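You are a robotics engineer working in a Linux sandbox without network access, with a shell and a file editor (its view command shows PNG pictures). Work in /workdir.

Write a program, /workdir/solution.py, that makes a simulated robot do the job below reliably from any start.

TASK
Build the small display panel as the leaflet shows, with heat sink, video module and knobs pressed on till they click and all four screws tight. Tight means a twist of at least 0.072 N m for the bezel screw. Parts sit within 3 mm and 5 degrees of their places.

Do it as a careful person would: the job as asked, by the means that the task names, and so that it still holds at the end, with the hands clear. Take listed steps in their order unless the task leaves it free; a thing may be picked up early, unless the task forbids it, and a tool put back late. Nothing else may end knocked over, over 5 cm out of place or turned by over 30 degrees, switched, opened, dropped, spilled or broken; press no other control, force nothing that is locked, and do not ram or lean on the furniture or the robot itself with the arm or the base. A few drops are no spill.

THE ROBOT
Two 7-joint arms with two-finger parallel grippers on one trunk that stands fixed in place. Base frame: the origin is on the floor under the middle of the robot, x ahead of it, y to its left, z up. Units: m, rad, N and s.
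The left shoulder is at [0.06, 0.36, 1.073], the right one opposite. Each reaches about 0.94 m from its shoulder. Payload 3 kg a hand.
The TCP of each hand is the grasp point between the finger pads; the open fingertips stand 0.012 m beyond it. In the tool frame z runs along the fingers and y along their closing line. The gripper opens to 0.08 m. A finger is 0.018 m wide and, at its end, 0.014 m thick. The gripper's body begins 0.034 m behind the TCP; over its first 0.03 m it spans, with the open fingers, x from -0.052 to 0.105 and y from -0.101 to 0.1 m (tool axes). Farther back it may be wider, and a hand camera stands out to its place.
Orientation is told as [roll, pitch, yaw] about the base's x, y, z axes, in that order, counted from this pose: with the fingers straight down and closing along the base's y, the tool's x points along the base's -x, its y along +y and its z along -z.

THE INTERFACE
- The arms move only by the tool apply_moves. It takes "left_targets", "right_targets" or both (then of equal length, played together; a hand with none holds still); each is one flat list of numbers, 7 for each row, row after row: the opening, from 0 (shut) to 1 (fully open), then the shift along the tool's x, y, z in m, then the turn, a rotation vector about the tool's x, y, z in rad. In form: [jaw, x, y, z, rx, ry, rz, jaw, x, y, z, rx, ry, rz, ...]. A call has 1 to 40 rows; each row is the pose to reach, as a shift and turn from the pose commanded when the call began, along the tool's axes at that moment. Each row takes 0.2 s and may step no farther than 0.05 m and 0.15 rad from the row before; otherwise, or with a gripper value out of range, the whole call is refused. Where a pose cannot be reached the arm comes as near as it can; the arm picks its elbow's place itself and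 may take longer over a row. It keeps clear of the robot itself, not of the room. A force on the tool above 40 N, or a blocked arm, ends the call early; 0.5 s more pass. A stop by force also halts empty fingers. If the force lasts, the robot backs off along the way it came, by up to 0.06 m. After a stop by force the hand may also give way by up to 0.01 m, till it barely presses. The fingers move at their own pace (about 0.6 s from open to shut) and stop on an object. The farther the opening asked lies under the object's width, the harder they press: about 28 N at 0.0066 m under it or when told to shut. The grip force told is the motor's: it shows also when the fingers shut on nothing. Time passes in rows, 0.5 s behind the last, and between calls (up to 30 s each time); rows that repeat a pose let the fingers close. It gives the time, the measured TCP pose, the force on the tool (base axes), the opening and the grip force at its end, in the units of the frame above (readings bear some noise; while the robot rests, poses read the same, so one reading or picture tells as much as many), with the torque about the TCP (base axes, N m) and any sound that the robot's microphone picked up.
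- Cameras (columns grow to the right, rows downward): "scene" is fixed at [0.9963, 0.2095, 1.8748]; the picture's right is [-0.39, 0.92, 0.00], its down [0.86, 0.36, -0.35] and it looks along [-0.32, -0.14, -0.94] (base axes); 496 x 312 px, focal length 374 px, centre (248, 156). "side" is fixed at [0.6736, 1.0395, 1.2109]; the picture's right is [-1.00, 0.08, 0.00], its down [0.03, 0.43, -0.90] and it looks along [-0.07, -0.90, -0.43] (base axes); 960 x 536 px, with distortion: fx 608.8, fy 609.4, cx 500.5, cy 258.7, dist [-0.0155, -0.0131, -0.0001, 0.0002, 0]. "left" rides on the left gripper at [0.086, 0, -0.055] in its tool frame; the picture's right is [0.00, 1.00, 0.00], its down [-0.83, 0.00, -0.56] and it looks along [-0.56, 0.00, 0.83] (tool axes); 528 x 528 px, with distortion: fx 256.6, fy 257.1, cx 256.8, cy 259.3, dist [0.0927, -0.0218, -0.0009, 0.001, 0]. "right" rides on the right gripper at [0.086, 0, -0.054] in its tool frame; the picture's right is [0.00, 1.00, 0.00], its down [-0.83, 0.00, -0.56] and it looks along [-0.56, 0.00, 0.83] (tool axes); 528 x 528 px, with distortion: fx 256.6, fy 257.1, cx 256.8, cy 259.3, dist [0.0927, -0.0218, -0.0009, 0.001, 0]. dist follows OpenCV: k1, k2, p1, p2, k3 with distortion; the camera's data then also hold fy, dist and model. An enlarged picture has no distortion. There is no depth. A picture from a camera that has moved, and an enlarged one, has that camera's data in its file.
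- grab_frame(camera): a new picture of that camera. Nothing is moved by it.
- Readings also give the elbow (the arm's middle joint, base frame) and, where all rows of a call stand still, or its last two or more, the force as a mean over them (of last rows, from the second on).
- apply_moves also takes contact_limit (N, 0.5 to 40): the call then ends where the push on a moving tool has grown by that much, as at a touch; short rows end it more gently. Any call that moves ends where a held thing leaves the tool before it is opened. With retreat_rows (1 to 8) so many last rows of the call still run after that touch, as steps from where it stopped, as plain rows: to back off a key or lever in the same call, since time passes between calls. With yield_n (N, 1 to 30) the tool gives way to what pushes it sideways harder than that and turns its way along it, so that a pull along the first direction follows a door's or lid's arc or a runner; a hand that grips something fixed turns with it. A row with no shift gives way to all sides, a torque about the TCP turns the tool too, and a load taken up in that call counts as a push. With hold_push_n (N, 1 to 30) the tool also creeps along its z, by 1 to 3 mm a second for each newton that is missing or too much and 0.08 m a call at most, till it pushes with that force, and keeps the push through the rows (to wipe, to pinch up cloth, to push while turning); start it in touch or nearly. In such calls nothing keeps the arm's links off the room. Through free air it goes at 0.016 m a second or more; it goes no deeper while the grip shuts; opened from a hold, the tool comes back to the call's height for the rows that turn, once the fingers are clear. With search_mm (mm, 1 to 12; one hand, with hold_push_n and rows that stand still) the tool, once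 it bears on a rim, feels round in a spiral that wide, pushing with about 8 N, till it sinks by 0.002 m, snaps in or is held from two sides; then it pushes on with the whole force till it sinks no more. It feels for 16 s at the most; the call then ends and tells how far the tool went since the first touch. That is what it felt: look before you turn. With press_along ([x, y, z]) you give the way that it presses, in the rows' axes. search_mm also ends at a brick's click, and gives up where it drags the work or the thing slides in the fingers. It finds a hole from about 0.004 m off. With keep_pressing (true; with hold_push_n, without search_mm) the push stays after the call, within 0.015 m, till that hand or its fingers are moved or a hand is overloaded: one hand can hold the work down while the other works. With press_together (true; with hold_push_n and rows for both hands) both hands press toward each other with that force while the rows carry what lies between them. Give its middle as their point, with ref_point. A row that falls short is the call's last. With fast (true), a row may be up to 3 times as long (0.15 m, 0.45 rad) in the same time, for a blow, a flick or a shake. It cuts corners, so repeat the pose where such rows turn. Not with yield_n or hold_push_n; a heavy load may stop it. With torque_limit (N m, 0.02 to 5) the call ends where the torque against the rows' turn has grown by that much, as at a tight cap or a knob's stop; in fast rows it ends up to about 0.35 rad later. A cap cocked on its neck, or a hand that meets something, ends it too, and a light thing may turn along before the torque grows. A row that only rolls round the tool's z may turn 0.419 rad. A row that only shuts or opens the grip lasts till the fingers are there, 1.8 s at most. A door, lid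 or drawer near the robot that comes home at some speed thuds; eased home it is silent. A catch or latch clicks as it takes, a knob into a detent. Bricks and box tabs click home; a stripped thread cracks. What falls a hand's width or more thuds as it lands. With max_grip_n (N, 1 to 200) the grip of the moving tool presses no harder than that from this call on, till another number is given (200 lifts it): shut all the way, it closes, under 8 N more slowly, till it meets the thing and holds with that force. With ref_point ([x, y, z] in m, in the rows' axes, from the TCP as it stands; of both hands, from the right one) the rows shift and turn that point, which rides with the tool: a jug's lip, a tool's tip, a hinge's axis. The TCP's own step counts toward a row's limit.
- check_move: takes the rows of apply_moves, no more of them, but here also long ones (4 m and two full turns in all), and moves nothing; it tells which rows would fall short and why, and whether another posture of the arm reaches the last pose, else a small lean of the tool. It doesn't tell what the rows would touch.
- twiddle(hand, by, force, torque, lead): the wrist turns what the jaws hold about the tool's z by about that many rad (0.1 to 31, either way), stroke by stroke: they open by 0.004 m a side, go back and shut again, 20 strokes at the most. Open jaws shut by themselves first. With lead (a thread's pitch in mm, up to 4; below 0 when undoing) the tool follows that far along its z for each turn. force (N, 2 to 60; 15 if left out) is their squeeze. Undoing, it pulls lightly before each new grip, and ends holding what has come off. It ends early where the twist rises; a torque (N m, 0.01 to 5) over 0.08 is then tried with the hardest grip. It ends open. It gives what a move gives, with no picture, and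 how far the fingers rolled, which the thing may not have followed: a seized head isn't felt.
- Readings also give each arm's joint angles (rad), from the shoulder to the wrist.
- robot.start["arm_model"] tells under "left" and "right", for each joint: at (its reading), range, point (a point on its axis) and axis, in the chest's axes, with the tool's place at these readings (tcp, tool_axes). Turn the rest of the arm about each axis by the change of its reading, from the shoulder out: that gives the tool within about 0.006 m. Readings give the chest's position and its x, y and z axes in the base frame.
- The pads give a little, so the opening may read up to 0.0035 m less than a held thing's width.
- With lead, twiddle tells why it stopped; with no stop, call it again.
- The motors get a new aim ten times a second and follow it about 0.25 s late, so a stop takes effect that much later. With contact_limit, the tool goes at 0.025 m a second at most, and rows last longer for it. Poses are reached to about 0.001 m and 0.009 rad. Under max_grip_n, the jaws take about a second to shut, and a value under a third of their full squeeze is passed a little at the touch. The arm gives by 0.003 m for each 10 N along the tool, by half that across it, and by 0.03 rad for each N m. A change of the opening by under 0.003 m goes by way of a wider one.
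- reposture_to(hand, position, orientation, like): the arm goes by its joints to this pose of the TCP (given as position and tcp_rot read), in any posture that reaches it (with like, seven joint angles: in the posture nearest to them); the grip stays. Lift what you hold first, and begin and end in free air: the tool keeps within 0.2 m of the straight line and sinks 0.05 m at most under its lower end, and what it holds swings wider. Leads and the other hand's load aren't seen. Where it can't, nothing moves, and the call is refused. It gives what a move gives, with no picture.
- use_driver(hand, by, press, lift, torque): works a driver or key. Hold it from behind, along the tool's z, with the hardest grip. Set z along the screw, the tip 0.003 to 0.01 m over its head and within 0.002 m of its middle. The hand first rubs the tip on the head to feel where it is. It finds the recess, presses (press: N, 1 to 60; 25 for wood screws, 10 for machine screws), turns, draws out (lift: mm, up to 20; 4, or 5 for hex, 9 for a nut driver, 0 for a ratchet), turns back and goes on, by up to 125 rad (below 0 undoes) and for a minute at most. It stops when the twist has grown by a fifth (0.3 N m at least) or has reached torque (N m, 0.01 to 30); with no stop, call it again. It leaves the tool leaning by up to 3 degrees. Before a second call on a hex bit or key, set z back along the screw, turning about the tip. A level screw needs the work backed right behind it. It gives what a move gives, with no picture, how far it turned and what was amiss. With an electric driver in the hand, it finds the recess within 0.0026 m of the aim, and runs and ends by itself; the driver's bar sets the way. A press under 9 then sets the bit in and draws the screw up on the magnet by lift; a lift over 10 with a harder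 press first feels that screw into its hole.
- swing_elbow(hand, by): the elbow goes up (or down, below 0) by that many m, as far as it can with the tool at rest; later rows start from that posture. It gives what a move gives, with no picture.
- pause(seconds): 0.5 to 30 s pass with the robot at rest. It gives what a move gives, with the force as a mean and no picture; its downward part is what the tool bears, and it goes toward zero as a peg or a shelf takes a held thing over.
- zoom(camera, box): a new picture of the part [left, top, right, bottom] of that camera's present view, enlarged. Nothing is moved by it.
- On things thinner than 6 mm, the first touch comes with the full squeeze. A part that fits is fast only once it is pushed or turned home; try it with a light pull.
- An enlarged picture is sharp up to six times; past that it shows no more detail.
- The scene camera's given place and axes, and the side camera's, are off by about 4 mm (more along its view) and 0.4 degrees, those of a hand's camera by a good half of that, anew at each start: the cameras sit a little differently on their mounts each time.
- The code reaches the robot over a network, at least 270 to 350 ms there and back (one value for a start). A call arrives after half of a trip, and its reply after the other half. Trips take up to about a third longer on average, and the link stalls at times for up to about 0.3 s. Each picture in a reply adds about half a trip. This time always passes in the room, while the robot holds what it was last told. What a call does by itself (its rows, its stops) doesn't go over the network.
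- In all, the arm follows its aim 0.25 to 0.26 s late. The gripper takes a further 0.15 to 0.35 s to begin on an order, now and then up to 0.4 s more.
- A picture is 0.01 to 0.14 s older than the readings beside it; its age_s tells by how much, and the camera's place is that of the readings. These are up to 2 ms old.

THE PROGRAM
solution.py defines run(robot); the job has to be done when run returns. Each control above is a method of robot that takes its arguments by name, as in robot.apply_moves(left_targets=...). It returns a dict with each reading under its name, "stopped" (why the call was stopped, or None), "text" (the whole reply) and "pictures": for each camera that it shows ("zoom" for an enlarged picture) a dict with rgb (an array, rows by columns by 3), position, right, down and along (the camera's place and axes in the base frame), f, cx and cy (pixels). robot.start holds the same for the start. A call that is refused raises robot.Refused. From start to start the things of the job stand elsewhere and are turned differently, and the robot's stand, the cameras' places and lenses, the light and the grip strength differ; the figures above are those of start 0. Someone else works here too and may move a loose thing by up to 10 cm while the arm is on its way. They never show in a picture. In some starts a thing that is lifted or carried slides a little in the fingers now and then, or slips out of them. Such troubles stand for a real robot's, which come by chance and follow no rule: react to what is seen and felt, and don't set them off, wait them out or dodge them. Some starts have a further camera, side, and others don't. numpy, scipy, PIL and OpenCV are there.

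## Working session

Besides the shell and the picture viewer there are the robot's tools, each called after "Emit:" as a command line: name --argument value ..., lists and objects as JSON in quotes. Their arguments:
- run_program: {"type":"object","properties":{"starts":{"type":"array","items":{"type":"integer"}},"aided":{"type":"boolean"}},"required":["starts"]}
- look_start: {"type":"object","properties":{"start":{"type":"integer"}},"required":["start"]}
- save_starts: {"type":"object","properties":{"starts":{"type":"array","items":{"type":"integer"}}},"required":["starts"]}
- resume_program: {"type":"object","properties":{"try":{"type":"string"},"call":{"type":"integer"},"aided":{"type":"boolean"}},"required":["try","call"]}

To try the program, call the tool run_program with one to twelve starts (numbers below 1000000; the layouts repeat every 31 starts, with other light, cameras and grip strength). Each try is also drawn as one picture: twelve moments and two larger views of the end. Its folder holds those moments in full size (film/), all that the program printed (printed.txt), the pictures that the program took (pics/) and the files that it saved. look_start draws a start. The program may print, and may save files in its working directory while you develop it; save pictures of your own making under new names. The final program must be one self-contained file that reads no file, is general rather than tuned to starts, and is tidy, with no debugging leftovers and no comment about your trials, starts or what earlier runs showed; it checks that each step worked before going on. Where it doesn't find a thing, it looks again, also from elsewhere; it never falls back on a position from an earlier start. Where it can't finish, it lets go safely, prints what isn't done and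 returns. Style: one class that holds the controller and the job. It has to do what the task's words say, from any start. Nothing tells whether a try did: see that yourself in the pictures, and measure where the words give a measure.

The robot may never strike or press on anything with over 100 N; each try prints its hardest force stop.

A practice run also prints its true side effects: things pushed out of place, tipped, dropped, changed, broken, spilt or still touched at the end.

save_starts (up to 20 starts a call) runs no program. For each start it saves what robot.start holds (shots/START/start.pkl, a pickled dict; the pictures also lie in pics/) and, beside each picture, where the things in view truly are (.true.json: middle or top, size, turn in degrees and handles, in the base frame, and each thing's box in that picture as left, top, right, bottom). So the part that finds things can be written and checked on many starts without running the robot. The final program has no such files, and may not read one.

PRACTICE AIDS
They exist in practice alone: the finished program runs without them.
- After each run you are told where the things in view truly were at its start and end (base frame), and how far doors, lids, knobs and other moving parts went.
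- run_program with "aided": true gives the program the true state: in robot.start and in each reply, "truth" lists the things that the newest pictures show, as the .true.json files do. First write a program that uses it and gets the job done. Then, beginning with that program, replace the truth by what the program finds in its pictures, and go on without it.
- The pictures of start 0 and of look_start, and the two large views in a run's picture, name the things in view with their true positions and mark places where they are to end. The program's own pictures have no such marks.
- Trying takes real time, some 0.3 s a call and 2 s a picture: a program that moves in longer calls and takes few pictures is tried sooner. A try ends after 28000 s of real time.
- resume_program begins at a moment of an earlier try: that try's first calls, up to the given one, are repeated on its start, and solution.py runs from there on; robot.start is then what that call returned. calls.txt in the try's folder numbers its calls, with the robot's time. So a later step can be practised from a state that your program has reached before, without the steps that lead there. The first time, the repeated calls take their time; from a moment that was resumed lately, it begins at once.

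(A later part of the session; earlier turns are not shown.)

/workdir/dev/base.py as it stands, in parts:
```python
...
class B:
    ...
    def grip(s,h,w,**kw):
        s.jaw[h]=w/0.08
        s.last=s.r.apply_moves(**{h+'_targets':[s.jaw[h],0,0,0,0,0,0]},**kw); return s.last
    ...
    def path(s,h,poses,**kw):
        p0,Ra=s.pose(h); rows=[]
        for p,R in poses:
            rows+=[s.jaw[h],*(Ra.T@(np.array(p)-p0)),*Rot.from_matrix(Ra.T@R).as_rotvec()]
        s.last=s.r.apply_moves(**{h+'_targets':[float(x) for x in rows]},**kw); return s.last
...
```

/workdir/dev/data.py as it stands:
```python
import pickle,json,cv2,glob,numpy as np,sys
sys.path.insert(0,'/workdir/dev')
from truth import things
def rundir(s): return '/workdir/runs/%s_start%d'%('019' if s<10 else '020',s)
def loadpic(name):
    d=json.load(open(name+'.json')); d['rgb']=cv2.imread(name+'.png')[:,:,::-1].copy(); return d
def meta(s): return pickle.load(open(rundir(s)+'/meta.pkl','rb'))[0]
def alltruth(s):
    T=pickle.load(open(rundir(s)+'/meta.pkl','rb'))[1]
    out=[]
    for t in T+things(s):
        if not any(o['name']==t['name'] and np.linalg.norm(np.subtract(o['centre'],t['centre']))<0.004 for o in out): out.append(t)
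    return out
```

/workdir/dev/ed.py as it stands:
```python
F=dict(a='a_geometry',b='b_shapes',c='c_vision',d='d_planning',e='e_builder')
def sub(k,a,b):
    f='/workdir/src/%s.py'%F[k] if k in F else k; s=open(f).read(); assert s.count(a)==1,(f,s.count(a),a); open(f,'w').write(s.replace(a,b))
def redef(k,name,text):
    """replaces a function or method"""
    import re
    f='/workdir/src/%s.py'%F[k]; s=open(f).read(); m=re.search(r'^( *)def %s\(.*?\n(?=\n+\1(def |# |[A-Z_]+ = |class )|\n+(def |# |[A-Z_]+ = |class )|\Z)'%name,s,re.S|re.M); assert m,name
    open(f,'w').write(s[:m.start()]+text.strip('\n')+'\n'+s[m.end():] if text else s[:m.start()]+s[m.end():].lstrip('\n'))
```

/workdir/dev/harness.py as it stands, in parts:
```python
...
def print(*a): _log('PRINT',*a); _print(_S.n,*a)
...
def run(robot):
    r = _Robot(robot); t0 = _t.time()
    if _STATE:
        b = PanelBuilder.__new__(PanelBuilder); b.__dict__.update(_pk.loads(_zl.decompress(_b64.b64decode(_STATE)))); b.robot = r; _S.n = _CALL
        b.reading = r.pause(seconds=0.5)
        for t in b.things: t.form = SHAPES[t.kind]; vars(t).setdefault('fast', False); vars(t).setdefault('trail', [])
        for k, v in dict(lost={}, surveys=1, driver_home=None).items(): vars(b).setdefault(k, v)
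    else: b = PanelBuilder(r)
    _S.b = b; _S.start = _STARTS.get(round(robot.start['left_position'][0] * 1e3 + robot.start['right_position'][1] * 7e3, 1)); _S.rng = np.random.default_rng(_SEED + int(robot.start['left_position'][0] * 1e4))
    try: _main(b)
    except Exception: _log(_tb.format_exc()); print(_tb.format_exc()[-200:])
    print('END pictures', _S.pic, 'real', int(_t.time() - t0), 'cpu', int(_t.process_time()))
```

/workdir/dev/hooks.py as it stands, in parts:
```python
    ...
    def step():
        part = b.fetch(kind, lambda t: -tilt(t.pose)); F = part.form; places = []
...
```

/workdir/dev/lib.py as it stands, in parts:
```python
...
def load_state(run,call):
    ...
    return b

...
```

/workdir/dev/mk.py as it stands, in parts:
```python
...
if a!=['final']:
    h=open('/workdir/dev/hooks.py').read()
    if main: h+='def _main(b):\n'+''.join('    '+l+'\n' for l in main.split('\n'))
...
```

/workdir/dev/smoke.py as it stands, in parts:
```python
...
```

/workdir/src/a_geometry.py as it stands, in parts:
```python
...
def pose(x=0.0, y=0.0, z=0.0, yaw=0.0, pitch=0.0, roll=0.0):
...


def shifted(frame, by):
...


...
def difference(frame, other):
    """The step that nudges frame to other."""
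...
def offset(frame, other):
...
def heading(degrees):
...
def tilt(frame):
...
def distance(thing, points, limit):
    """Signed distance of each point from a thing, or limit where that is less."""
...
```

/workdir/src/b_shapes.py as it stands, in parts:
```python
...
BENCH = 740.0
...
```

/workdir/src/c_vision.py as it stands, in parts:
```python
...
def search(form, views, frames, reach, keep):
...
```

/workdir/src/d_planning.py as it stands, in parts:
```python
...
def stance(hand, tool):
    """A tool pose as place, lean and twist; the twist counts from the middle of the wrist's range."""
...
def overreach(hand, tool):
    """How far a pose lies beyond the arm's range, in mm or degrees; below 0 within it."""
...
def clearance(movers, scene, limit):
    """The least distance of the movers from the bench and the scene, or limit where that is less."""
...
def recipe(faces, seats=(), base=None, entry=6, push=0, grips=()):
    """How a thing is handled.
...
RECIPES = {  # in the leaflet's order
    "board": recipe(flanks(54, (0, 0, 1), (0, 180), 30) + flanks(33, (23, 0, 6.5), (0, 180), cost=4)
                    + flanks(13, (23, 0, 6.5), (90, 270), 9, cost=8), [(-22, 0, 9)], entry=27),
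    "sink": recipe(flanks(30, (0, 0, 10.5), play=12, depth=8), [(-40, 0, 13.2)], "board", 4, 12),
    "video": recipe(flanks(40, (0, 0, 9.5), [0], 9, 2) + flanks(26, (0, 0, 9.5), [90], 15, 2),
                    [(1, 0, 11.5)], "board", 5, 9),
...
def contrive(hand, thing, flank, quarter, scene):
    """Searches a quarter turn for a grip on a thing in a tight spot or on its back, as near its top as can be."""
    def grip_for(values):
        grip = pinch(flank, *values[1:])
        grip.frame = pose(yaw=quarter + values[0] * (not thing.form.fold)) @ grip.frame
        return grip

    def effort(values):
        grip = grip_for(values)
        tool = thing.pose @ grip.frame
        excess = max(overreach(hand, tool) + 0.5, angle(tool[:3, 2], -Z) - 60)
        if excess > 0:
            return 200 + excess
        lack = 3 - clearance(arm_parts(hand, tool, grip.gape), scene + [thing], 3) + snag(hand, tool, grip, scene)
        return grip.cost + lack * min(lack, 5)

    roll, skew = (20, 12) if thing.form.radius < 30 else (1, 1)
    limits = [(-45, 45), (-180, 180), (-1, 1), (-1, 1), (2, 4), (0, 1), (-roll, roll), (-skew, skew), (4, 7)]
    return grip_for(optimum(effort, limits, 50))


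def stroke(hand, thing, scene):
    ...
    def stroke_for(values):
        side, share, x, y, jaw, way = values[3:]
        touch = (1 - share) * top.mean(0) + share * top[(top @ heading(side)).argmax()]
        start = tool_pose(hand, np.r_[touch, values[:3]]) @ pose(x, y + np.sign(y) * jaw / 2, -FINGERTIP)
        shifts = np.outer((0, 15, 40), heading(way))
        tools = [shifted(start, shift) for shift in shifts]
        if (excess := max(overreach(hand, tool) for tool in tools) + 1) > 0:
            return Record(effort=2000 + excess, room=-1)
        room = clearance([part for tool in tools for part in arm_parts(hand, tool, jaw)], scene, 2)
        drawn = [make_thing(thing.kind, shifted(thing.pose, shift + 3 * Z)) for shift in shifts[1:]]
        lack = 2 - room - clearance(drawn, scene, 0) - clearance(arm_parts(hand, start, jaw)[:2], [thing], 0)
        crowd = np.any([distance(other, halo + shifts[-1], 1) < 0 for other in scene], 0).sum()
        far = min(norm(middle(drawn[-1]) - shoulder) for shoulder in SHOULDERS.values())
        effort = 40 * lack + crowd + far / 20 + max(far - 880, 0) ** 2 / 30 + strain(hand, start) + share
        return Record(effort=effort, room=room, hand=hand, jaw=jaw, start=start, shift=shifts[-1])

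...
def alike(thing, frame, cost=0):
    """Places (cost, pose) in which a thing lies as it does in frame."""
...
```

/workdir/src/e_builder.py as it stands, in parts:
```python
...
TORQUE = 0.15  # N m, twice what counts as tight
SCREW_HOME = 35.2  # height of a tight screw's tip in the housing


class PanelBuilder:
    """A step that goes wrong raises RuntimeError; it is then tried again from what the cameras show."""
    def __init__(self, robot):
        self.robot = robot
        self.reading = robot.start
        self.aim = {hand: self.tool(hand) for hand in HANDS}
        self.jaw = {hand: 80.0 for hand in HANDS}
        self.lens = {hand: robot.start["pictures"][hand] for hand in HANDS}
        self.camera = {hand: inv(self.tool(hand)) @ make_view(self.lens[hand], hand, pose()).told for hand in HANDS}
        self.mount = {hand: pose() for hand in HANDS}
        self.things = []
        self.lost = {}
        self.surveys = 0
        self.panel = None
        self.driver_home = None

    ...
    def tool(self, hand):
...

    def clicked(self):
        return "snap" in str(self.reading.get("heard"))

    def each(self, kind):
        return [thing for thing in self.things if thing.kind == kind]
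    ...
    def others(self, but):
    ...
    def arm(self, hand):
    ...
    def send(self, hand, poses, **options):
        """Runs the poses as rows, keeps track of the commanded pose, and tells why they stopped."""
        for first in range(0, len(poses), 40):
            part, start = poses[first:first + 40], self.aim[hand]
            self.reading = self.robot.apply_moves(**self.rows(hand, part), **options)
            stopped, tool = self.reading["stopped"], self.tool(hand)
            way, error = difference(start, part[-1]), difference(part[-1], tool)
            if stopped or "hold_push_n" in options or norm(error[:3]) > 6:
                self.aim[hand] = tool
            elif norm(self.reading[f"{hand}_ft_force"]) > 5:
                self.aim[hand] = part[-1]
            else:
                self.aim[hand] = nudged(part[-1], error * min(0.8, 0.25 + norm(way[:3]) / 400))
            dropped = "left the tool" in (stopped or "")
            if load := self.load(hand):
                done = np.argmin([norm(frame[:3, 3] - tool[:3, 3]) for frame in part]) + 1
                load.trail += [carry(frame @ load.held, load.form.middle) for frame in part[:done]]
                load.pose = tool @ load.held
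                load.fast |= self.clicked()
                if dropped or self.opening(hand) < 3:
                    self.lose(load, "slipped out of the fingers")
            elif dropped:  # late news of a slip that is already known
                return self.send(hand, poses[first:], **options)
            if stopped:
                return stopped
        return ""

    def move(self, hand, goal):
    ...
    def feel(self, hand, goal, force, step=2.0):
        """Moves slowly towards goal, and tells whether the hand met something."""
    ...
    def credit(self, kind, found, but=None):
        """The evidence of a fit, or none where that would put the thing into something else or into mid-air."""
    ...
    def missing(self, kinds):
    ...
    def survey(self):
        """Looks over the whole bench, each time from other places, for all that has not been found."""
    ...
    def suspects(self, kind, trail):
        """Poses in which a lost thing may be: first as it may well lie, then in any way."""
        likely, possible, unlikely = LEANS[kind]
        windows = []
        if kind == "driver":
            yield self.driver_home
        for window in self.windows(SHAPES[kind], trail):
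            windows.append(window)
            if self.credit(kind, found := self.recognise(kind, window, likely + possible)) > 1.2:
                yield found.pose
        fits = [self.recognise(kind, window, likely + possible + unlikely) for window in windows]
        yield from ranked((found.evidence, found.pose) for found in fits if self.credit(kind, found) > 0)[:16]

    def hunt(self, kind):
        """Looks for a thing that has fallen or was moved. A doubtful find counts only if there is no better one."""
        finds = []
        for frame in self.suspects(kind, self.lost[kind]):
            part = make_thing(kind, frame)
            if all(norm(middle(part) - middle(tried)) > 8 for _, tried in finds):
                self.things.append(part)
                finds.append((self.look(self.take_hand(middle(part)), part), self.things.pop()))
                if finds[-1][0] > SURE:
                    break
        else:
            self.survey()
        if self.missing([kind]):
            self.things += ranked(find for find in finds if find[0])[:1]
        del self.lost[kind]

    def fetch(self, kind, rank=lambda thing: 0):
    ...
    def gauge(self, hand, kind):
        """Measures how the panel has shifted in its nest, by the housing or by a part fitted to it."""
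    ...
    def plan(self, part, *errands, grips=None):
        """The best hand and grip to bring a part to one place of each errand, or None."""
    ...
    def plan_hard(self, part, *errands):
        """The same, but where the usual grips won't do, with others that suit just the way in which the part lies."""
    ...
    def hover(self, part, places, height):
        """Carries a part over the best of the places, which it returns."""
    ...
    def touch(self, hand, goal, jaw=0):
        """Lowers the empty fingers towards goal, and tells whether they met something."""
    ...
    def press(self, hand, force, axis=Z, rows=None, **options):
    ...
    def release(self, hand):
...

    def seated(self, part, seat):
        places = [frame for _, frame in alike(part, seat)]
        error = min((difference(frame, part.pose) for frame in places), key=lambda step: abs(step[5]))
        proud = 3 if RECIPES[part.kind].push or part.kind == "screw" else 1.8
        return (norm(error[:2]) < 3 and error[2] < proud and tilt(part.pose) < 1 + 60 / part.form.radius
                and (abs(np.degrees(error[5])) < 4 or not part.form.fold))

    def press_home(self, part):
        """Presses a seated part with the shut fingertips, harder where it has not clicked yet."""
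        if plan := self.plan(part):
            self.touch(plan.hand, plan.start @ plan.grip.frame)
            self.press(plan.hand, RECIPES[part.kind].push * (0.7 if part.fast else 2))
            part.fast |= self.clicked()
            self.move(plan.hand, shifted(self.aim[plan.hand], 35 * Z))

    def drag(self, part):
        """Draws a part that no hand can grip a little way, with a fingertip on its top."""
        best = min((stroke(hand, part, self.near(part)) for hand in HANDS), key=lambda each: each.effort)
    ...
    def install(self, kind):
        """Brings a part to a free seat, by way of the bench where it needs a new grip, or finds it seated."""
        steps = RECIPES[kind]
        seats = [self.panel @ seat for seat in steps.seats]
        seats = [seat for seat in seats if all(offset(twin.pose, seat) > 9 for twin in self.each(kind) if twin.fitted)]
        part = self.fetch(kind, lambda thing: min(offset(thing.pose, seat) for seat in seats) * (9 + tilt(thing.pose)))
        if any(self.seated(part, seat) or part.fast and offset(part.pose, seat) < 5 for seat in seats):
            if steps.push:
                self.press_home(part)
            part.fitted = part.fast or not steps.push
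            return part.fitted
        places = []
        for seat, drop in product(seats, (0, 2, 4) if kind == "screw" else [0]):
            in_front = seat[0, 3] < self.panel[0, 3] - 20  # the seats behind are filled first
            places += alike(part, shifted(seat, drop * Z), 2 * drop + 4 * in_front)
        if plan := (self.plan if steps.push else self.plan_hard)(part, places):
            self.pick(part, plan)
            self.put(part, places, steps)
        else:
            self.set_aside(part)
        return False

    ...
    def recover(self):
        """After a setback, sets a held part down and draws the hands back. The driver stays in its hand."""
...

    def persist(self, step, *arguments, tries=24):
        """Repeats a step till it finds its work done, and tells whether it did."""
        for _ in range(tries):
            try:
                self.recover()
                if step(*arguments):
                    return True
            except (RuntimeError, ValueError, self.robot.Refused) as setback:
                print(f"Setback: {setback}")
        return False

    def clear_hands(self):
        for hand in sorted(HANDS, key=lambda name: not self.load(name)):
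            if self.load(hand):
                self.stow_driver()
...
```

```bash
cd /workdir/dev; cat > /tmp/e1.py <<'E'
import sys; sys.path.insert(0,'/workdir/dev')
from ed import *
sub('e','''        self.surveys = 0
''','''        self.surveys = 0
        self.clicks = 0
''')
sub('e','''    def clicked(self):
        return "snap" in str(self.reading.get("heard"))

''','')
sub('e','''            dropped = "left the tool" in (stopped or "")
''','''            dropped, clicked = "left the tool" in (stopped or ""), "snap" in str(self.reading.get("heard"))
            self.clicks += clicked
''')
sub('e','load.fast |= self.clicked()','load.fast |= clicked')
redef('e','put','''    def insert(self, part, goal, steps, spiral):
        """Lowers the hand to goal, feels for the way in where the part sticks, and tells whether it went in."""
        hand = part.hand
        self.move(hand, shifted(goal, (steps.entry + 2) * Z))
        self.feel(hand, shifted(goal, -(2 if steps.push else 4) * Z), 3, 1.2)
        if steps.push:
            self.press(hand, steps.push)
        if steps.entry and not part.fast and difference(goal, self.tool(hand))[2] > 2:
            self.press(hand, max(steps.push, 8), search_mm=spiral)
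            if steps.push and not part.fast:
                self.press(hand, steps.push)
        return part.fast or not steps.entry or difference(goal, self.tool(hand))[2] < 5

    def put(self, part, places, steps=recipe([], entry=0), spiral=3):
        """Sets the held part on its place and lets go. Where it does not go in, aims anew and feels wider."""
        hand = part.hand
        seat = inv(self.panel) @ self.hover(part, places, steps.entry + 14)
        above = self.aim[hand]
        if steps.base:
            self.gauge(hand, steps.base)
        if self.insert(part, self.panel @ seat @ inv(part.held), steps, spiral) or spiral > 5:
            self.release(hand)
        else:
            self.move(hand, above)
            self.put(part, places, steps, spiral + 2)
''')
redef('e','seated','''    def seated(self, part, seat):
        places = [frame for _, frame in alike(part, seat)]
        error = min((difference(frame, part.pose) for frame in places), key=lambda step: abs(step[5]))
        if part.fast or part.kind in ("screw", "knob"):  # sunk so far, it is centred by its catch, hole or shaft
            return norm(error[:2]) < 6 and error[2] < 4.5 and tilt(part.pose) < 12
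        return (norm(error[:2]) < 3 and error[2] < (3 if RECIPES[part.kind].push else 1.8)
                and tilt(part.pose) < 1 + 60 / part.form.radius
                and (abs(np.degrees(error[5])) < 4 or not part.form.fold))
''')
redef('e','press_home','''    def press_home(self, part, seat):
        """Presses a seated part with the shut fingertips, till it has clicked or is all the way down."""
        if plan := self.plan(part):
            hand, clicks = plan.hand, self.clicks
            self.touch(hand, plan.start @ plan.grip.frame)
            self.press(hand, RECIPES[part.kind].push * (0.7 if part.fast else 2))
            proud = BENCH + clearance(self.arm(hand)[:2], [], np.inf) - seat[2, 3] - part.form.high
            part.fast |= self.clicks > clicks or part.pressed and abs(proud) < 1
            part.pressed = True
            self.move(hand, shifted(self.aim[hand], 35 * Z))
''')
sub('e','''        if any(self.seated(part, seat) or part.fast and offset(part.pose, seat) < 5 for seat in seats):
            if steps.push:
                self.press_home(part)
''','''        if self.seated(part, nearest := min(seats, key=lambda seat: offset(part.pose, seat))):
            if steps.push:
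                self.press_home(part, nearest)
''')
E
python3 /tmp/e1.py; grep -n -A4 "def make_thing" ../src/*.py; grep -n "high" ../src/*.py | head -20; sed -n 88,127p ../src/b_shapes.py
```

```text
../src/b_shapes.py:182:def make_thing(kind, frame):
../src/b_shapes.py-183-    """hand and held: who holds it, and its pose in that tool's frame; trail: where it was carried;
../src/b_shapes.py-184-    fitted: found in its seat; fast: clicked in or tightened."""
../src/b_shapes.py-185-    return Record(kind=kind, form=SHAPES[kind], pose=frame, hand=None, held=None, trail=[], fitted=False, fast=False)
../src/b_shapes.py-186-
../src/a_geometry.py:105:    near = ((local > form.low - limit) & (local < form.high + limit)).all(-1)
../src/b_shapes.py:78:    low, high = (solids[:, :3] - solids[:, 3:6]).min(0), (solids[:, :3] + solids[:, 3:6]).max(0)
../src/b_shapes.py:79:    return Record(solids=solids, edges=np.array(edges), grain=grain, fold=fold, low=low, high=high,
../src/b_shapes.py:80:                  middle=(low + high) / 2, radius=norm(high - low) / 2, skin=np.vstack([skin(s) for s in solids]))
../src/c_vision.py:104:    """The items of (score, item) pairs, from the highest score down."""
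../src/c_vision.py:268:            top = thing.form.skin[thing.form.skin[:, 2] > thing.form.high[2] - 0.1]
../src/d_planning.py:240:    recess = carry(screw.pose, screw.form.high * Z)
../src/e_builder.py:137:        """How high a hand must be at each stance of a course, if it never goes down again."""
../src/e_builder.py:332:        """A picture of the bench from high over a place."""
../src/e_builder.py:639:            proud = BENCH + clearance(self.arm(hand)[:2], [], np.inf) - seat[2, 3] - part.form.high
../src/e_builder.py:730:        return carry(screw.pose, screw.form.high * Z) + difference(bit.pose, driver.pose)[:3]


def round_shapes():
    sides = outline(post(14.75, 0.2, 11.9), DARK, 3, ends=[-Z]) + outline(post(14.56, 11.9, 16.6), ANY, 2, ends=[Z])
    seam = circle(14.57, 11.9, LIGHT, 48, face=-Z) + circle(14.57, 11.9, DARK, 48, face=Z)
    knob = shape([post(14.7, 0, 17), post(13.5, 17, 18)], sides + seam + moved(circle(3.5, 0, ANY, 16), DOWN), 0.8, 0)
    rims = circle(16.9, 15, ANY, 24) + moved(circle(16.9, -0.1, ANY, 24), DOWN)
    speaker = shape([post(17, 0, 15)], outline(post(16.9, 0.1, 15), ANY, 3) + circle(15.4, 15, DARK, 48) + rims, 0.6, 0)
    head, crown = post(4.7, 12, 14.7), circle(3.62, 15.7, LIGHT, 24) + circle(2.85, 15.7, DARK, 24)
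    ends = circle(3.7, 15.7, ANY, 20, face=Z) + circle(1.75, 0, ANY, 16, face=-Z)
    screw = shape([head, post(3.6, 14, 15.7), post(2.4, 0, 12)],
                  outline(head, ANY, 1) + outline(post(2.35, 1, 11.7), ANY, 0.7, ends=()) + crown + ends, 0.3, 0)
    return dict(knob=knob, speaker=speaker, screw=screw)


def module_shapes():
    body, label = block(12.9, 19.9, 5.3, 12.85, corner=1), rectangle(8.04, 13.05, 14, WARM, 2)
    plug = outline(block(3.9, 13.9, 0, 5.3, corner=1), DARK, 2)
    video = shape([body, block(4, 14, 0, 14)], outline(body, BLUE, 3) + label + plug, 1.2, 2)
    rows = np.linspace(-13.58, 13.58, 6)
    tips = [edge for x, y in product(rows, repeat=2) for edge in rectangle(1.42, 1.42, 13, LIGHT, 3, x, y)]
    comb = [edge for y in rows for edge in rectangle(5, 1.42, 15, LIGHT, 3, -8, y) if abs(edge[3]) > 0.5]
    combs = [edge for turn in range(0, 360, 90) for edge in moved(comb, pose(yaw=turn, pitch=90))]
    sink = shape([block(15, 15, 0, 13)], tips + combs + rectangle(14.8, 14.8, 0.2, ANY, 2.5, face=-Z)
                 + moved(rectangle(14.8, 14.8, -0.2, ANY, 2.5), DOWN), 0.6, 4)
    return dict(video=video, sink=sink)


def large_shapes():
    plate, socket = block(48, 27, 0, 1.6, corner=2), block(6.57, 16.45, 1.6, 6.1, 23)
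    marks = (circle(4, 1.6, WARM, 16, 42, 14) + circle(4, 1.6, WARM, 16, -42, -21)
             + rectangle(11.15, 11.15, 2.8, RED, 4, -18) + outline(socket, LIGHT, 3))
    board = shape([plate, socket, block(1, 17.5, 1.6, 6.1, -1.5), block(1, 17.5, 1.6, 6.1, -34.5),
                   block(3, 13, 1.6, 10, -44, 5)], outline(plate, GREEN, 4) + marks, 1.6)
    body = block(78, 28, 0, 9.3)
    display = shape([body], outline(body, ANY, 8) + rectangle(76.2, 26.1, 9.3, BLUE, 4), 2, 2)
    bars = [block(125, 16.3, 0, 6, 0, y, 8) for y in (-41.7, 41.7)] + [block(25.2, 50, 0, 6, x) for x in (-99.8, 99.8)]
    trim = rectangle(76.7, 27.7, 6.3, LIGHT, 5, corner=3) + rectangle(74.6, 25.6, 6.3, DARK, 5, corner=1)
    bezel = shape(bars, outline(block(125, 58, 0, 6, corner=12), DARK, 10) + trim, 2.2, 2)
    return dict(board=board, display=display, bezel=bezel)
```

```bash
cd /workdir/dev; cat > /tmp/e2.py <<'E'
import sys; sys.path.insert(0,'/workdir/dev')
from ed import *
redef('e','press_home','''    def press_home(self, part):
        """Presses a seated part with the shut fingertips, harder where it has not clicked yet."""
        if plan := self.plan(part):
            hand, clicks = plan.hand, self.clicks
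            self.touch(hand, plan.start @ plan.grip.frame)
            self.press(hand, RECIPES[part.kind].push * (0.7 if part.fast else 2))
            top = BENCH + clearance(self.arm(hand)[:2], [], np.inf) - self.panel[2, 3]
            part.fast |= self.clicks > clicks or abs(top - PRESSED_HOME[part.kind]) < 0.8
            self.move(hand, shifted(self.aim[hand], 35 * Z))
''')
sub('e','''        if self.seated(part, nearest := min(seats, key=lambda seat: offset(part.pose, seat))):
            if steps.push:
                self.press_home(part, nearest)
''','''        if self.seated(part, nearest := min(seats, key=lambda seat: offset(part.pose, seat))):
            if kind in GUIDED:
                part.pose = shifted(nearest, difference(nearest, part.pose)[:3] / 2)
            if steps.push:
                self.press_home(part)
''')
sub('e','''        if part.fast or part.kind in ("screw", "knob"):  # sunk so far, it is centred by its catch, hole or shaft
''','''        if part.fast or part.kind in GUIDED:
''')
sub('e','''SCREW_HOME = 35.2  # height of a tight screw's tip in the housing
''','''SCREW_HOME = 35.2  # height of a tight screw's tip in the housing
PRESSED_HOME = {"sink": 24.9, "video": 25.7, "knob": 66.6}  # height of a clicked part's top in the housing
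GUIDED = ("screw", "knob")  # once sunk, these are centred by their hole or shaft
''')
sub('e','''"""Poses in which a lost thing may be: first as it may well lie, then in any way."""''','''"""Poses in which a lost thing may be: nearby as it may well lie, then in any way, then anywhere."""''')
sub('e','''if self.credit(kind, found) > 0)[:16]
''','''if self.credit(kind, found) > 0)[:16]
        known = len(self.each(kind))
        self.survey()
        for part in self.each(kind)[known:]:
            self.things = self.others(part)
            yield part.pose
''')
sub('e','''                    break
        else:
            self.survey()
        if self.missing([kind]):
''','''                    break
                part.trail = list(self.lost[kind])
        if self.missing([kind]):
''')
redef('e','persist','''    def persist(self, step, *arguments, tries=24):
        """Repeats a step till it finds its work done, and tells whether it did. Three vain surveys end it early."""
        surveys = self.surveys
        for _ in range(tries):
            try:
                self.recover()
                if step(*arguments):
                    return True
            except (RuntimeError, ValueError, self.robot.Refused) as setback:
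                print(f"Setback: {setback}")
                if self.surveys >= surveys + 3:
                    break
        return False
''')
sub('d','else (1, 1)','else (6, 1)')
sub('d','''        touch = (1 - share) * top.mean(0) + share * top[(top @ heading(side)).argmax()]
''','''        touch = (1 - share) * top.mean(0) + share * top[(top @ heading(side)).argmax()]
        if distance(thing, touch[None], 2)[0] > 1:
            touch = top[norm(top - touch, axis=1).argmin()]
''')
E
python3 /tmp/e2.py; sed -i 's/dict(lost={}, surveys=1, driver_home=None)/dict(lost={}, surveys=1, driver_home=None, clicks=0)/' harness.py; ls ../runs/043_start113/ | grep -E 'state(29|30|31)[0-9]\.' ; ls ../runs/043_start115/ | grep -E 'state5[0-9][0-9]\.'; cat > /tmp/t1.py <<'E'
import sys; sys.path.insert(0,'/workdir/dev')
from lib import *
import time
import glob,re
n=max(int(re.search(r'state(\d+)',f)[1]) for f in glob.glob('/workdir/runs/043_start113/state2??.txt'))
b=load_state('043_start113',n); part=b.each('bezel')[0]; part.pose=b.panel@pose(-319,109.6,5.1,6.1)
places=alike(part,b.panel@RECIPES['bezel'].seats[0])
for i in range(3):
    t=time.time(); p=b.plan_hard(part,places)
    print(p and (p.hand,p.effort,p.grip.cost,stance(p.hand,p.start@p.grip.frame),overreach(p.hand,p.start@p.grip.frame)),time.time()-t)
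E
python3 /tmp/t1.py; dev/lg 2>/dev/null; ./lg 043_start113 365 400 130 | grep -v gauge
```

```text
state294.txt
state306.txt
state514.txt
state525.txt
('left', np.float64(5.421366445915897), np.float64(0.35683595116607164), array([865.37, 403.85, 770.98,   0.35,  -2.58, -42.14]), np.float64(-0.8149877428742229)) 21.86474299430847
('left', np.float64(5.544911334655245), np.float64(0.35399544174385844), array([865.39, 403.76, 771.01,   0.26,  -2.53, -42.35]), np.float64(-0.6350300379317559)) 21.6987886428833
('left', np.float64(5.6167693043524025), np.float64(0.318095958633916), array([865.39, 403.77, 771.01,   0.26,  -2.5 , -42.23]), np.float64(-0.514951367616959)) 20.88371515274048
 368  806 look bezel left ok q0.91 e10.8 rel (-319.0 107.4 5.1 y5.9 t0.5)  
 368  806 plan None 
 368  806 plan None 
 368  806 plan None 
 368  806 plan None 
 372  842    .mv left 3 z 777.9 F [-0.4  1.   0.6] w 69.1  r11 touch 
 373  845    .mv left 3 z 777.7 F [-0.6 -0.7  4.6] w 69.2   
 374  851 drag (-321.9 67.5 5.1 y5.9 t0.5) cpu 20
 374  851 set_aside (-321.9 67.5 5.1 y5.9 t0.5) cpu 30
 374  851 install ('bezel', '', 'saved 374') cpu 43
 380  859 look bezel left ok q0.90 e10.2 rel (-319.0 100.8 5.7 y5.3 t0.7)  
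 380  859 plan None 
 380  859 plan bezel left w33 cost 5.2 grip 1 pick [  0.4   0.1 -43.2] 
 384  888    .mv left 4 z 772.3 F [-1.  -0.1 -0.1] w 40.3   
 385  893 close_on w 33.4 hover q0.97 e7.7 off [-0.26 -0.54 -0.11|0.1 -0.3 0.2] 
 389  900 has_slid bezel False q0.93 e6.4 [0.31 -0.22 0.95|-0.6 -0.3 0.3]  at [  0.  -1. -24.] 
 391  903    .mv left 3 z 807.6 F [-0.1 -0.3 -1.5] w 33.4  r22 touch 
 393  912 install ('bezel', '', 'saved 393') cpu 25
 399  919 look bezel left ok q0.90 e10.5 rel (0.6 -0.5 40.5 y-0.3 t0.7)  
 399  919 install ('bezel', '=========', 'saved 399') 
```

```bash
cd /workdir; grep -l twiddle runs/*/solution.py | head; cd dev; python3 mk.py && cd /tmp/smoke && timeout 500 python3 /workdir/dev/smoke.py 2>&1 | tail -3; cd /workdir; grep -E "find_housing|install \('screw', '=|holder" runs/041_start105/log.txt | cut -c1-120; tail -5 runs/041_start105/printed.txt | cut -c1-200
```

```text
runs/007_start0/solution.py
runs/009_start0/solution.py
RuntimeError: the sink slipped out of the fingers

1 END pictures 0 real 5 cpu 6
  27   44 find_housing ('(794.5 40.5 754.0 y-90.0 t0.0)', '[0.20 1.00 -2.76|1.5 -0.4 -0.4]', '[0.65 -2.50 -4.43|0.5 0.1 
  56   85 find_large ('holder', 'q0.98 e5.4', '(1021.4 -243.5 740.0 y78.7 t0.0)') 
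 339  673 install ('screw', '=========', 'saved 339') cpu 5
 369  728 install ('screw', '=========', 'saved 369') 
 396  776 install ('screw', '=========', 'saved 396') 
 456  886 install ('screw', '=========', 'saved 456') 
553 Setback: no hand can grip the driver
557 Setback: no hand can grip the driver
557 GAVE UP 
559 Not done: tighten screw 1, tighten screw 2, tighten screw 3, tighten screw 4, put the driver back, fit knob 1, fit knob 2
559 END pictures 173 real 1629 cpu 245
```

```bash
cd /workdir; for r in 007 009; do grep -n -B3 -A3 twiddle runs/${r}_start0/solution.py | cut -c1-200 | tail -24; grep -i -E "twid|roll|strok" runs/${r}_start0/printed.txt | cut -c1-400 | head -8; done
```

```text
104-    b.go(h,np.r_[g,0.86],R);b.go(h,np.r_[g,0.83],R); b.settle(h,np.r_[g,0.826],R); b.tip(h,'a2',44)
105-    q,Q=b.pose(h); b.path(h,[(q-[0,0,0.002*i],Q) for i in range(1,8)],contact_limit=3); b.say(h,'in'); b.tip(h,'a3',44); b.tr(h,'bezel screw')
106-    for k in range(3):
107:        b.last=robot.twiddle(hand=h,by=25,force=15,torque=0.1,lead=0.8); b.say(h,'tw'); b.tip(h,'b%d'%k,44); b.tr(h,'bezel screw')
108-        print(b.last['text'].split('\n')[0],b.last['text'].split('\n')[-1])
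tw t 213.5 None [0.7022, 0.1986, 0.8141] [-0.007, -0.007, 2.264] F [0.15, 0.07, -0.03] M [0.03, -0.01, -0.01] w 0.015 0.0 {'fingers rolled': 19.199, 'strokes': 7}
time_s: 213.5 strokes: 7
tw t 282.4 None [0.7021, 0.1985, 0.8143] [0.001, 0.019, -1.937] F [0.06, -0.18, -0.06] M [-0.01, -0.01, -0.03] w 0.0155 0.1 {'fingers rolled': 13.596, 'strokes': 7}
time_s: 282.4 strokes: 7
tw t 353.4 None [0.7021, 0.1987, 0.814] [-0.012, -0.011, 2.243] F [0.24, 0.12, 0.07] M [0.01, 0.02, -0.01] w 0.0147 0.0 {'fingers rolled': 17.802, 'strokes': 7}
time_s: 353.4 strokes: 7
99-            for t in robot.grab_frame(camera=h)['truth']:
100-                if t['name']=='bezel screw' and t['centre'][2]>0.78: print(t)
101-    b.tip(h,'a0',44)
102:    b.last=robot.twiddle(hand=h,by=3,force=60,torque=1.0,lead=0.8); b.say(h,'tw')
103-    for t in robot.grab_frame(camera=h)['truth']:
104-        if t['name']=='bezel screw' and t['centre'][2]>0.78: print(t)
105-    b.jaw[h]=0.2
tw t 392.0 None [0.7029, 0.1994, 0.8144] [-0.016, -0.011, 2.601] F [0.17, -0.08, -0.1] M [0.01, -0.01, 0.0] w 0.014 0.1 {'fingers rolled': 3.002, 'strokes': 2}
```

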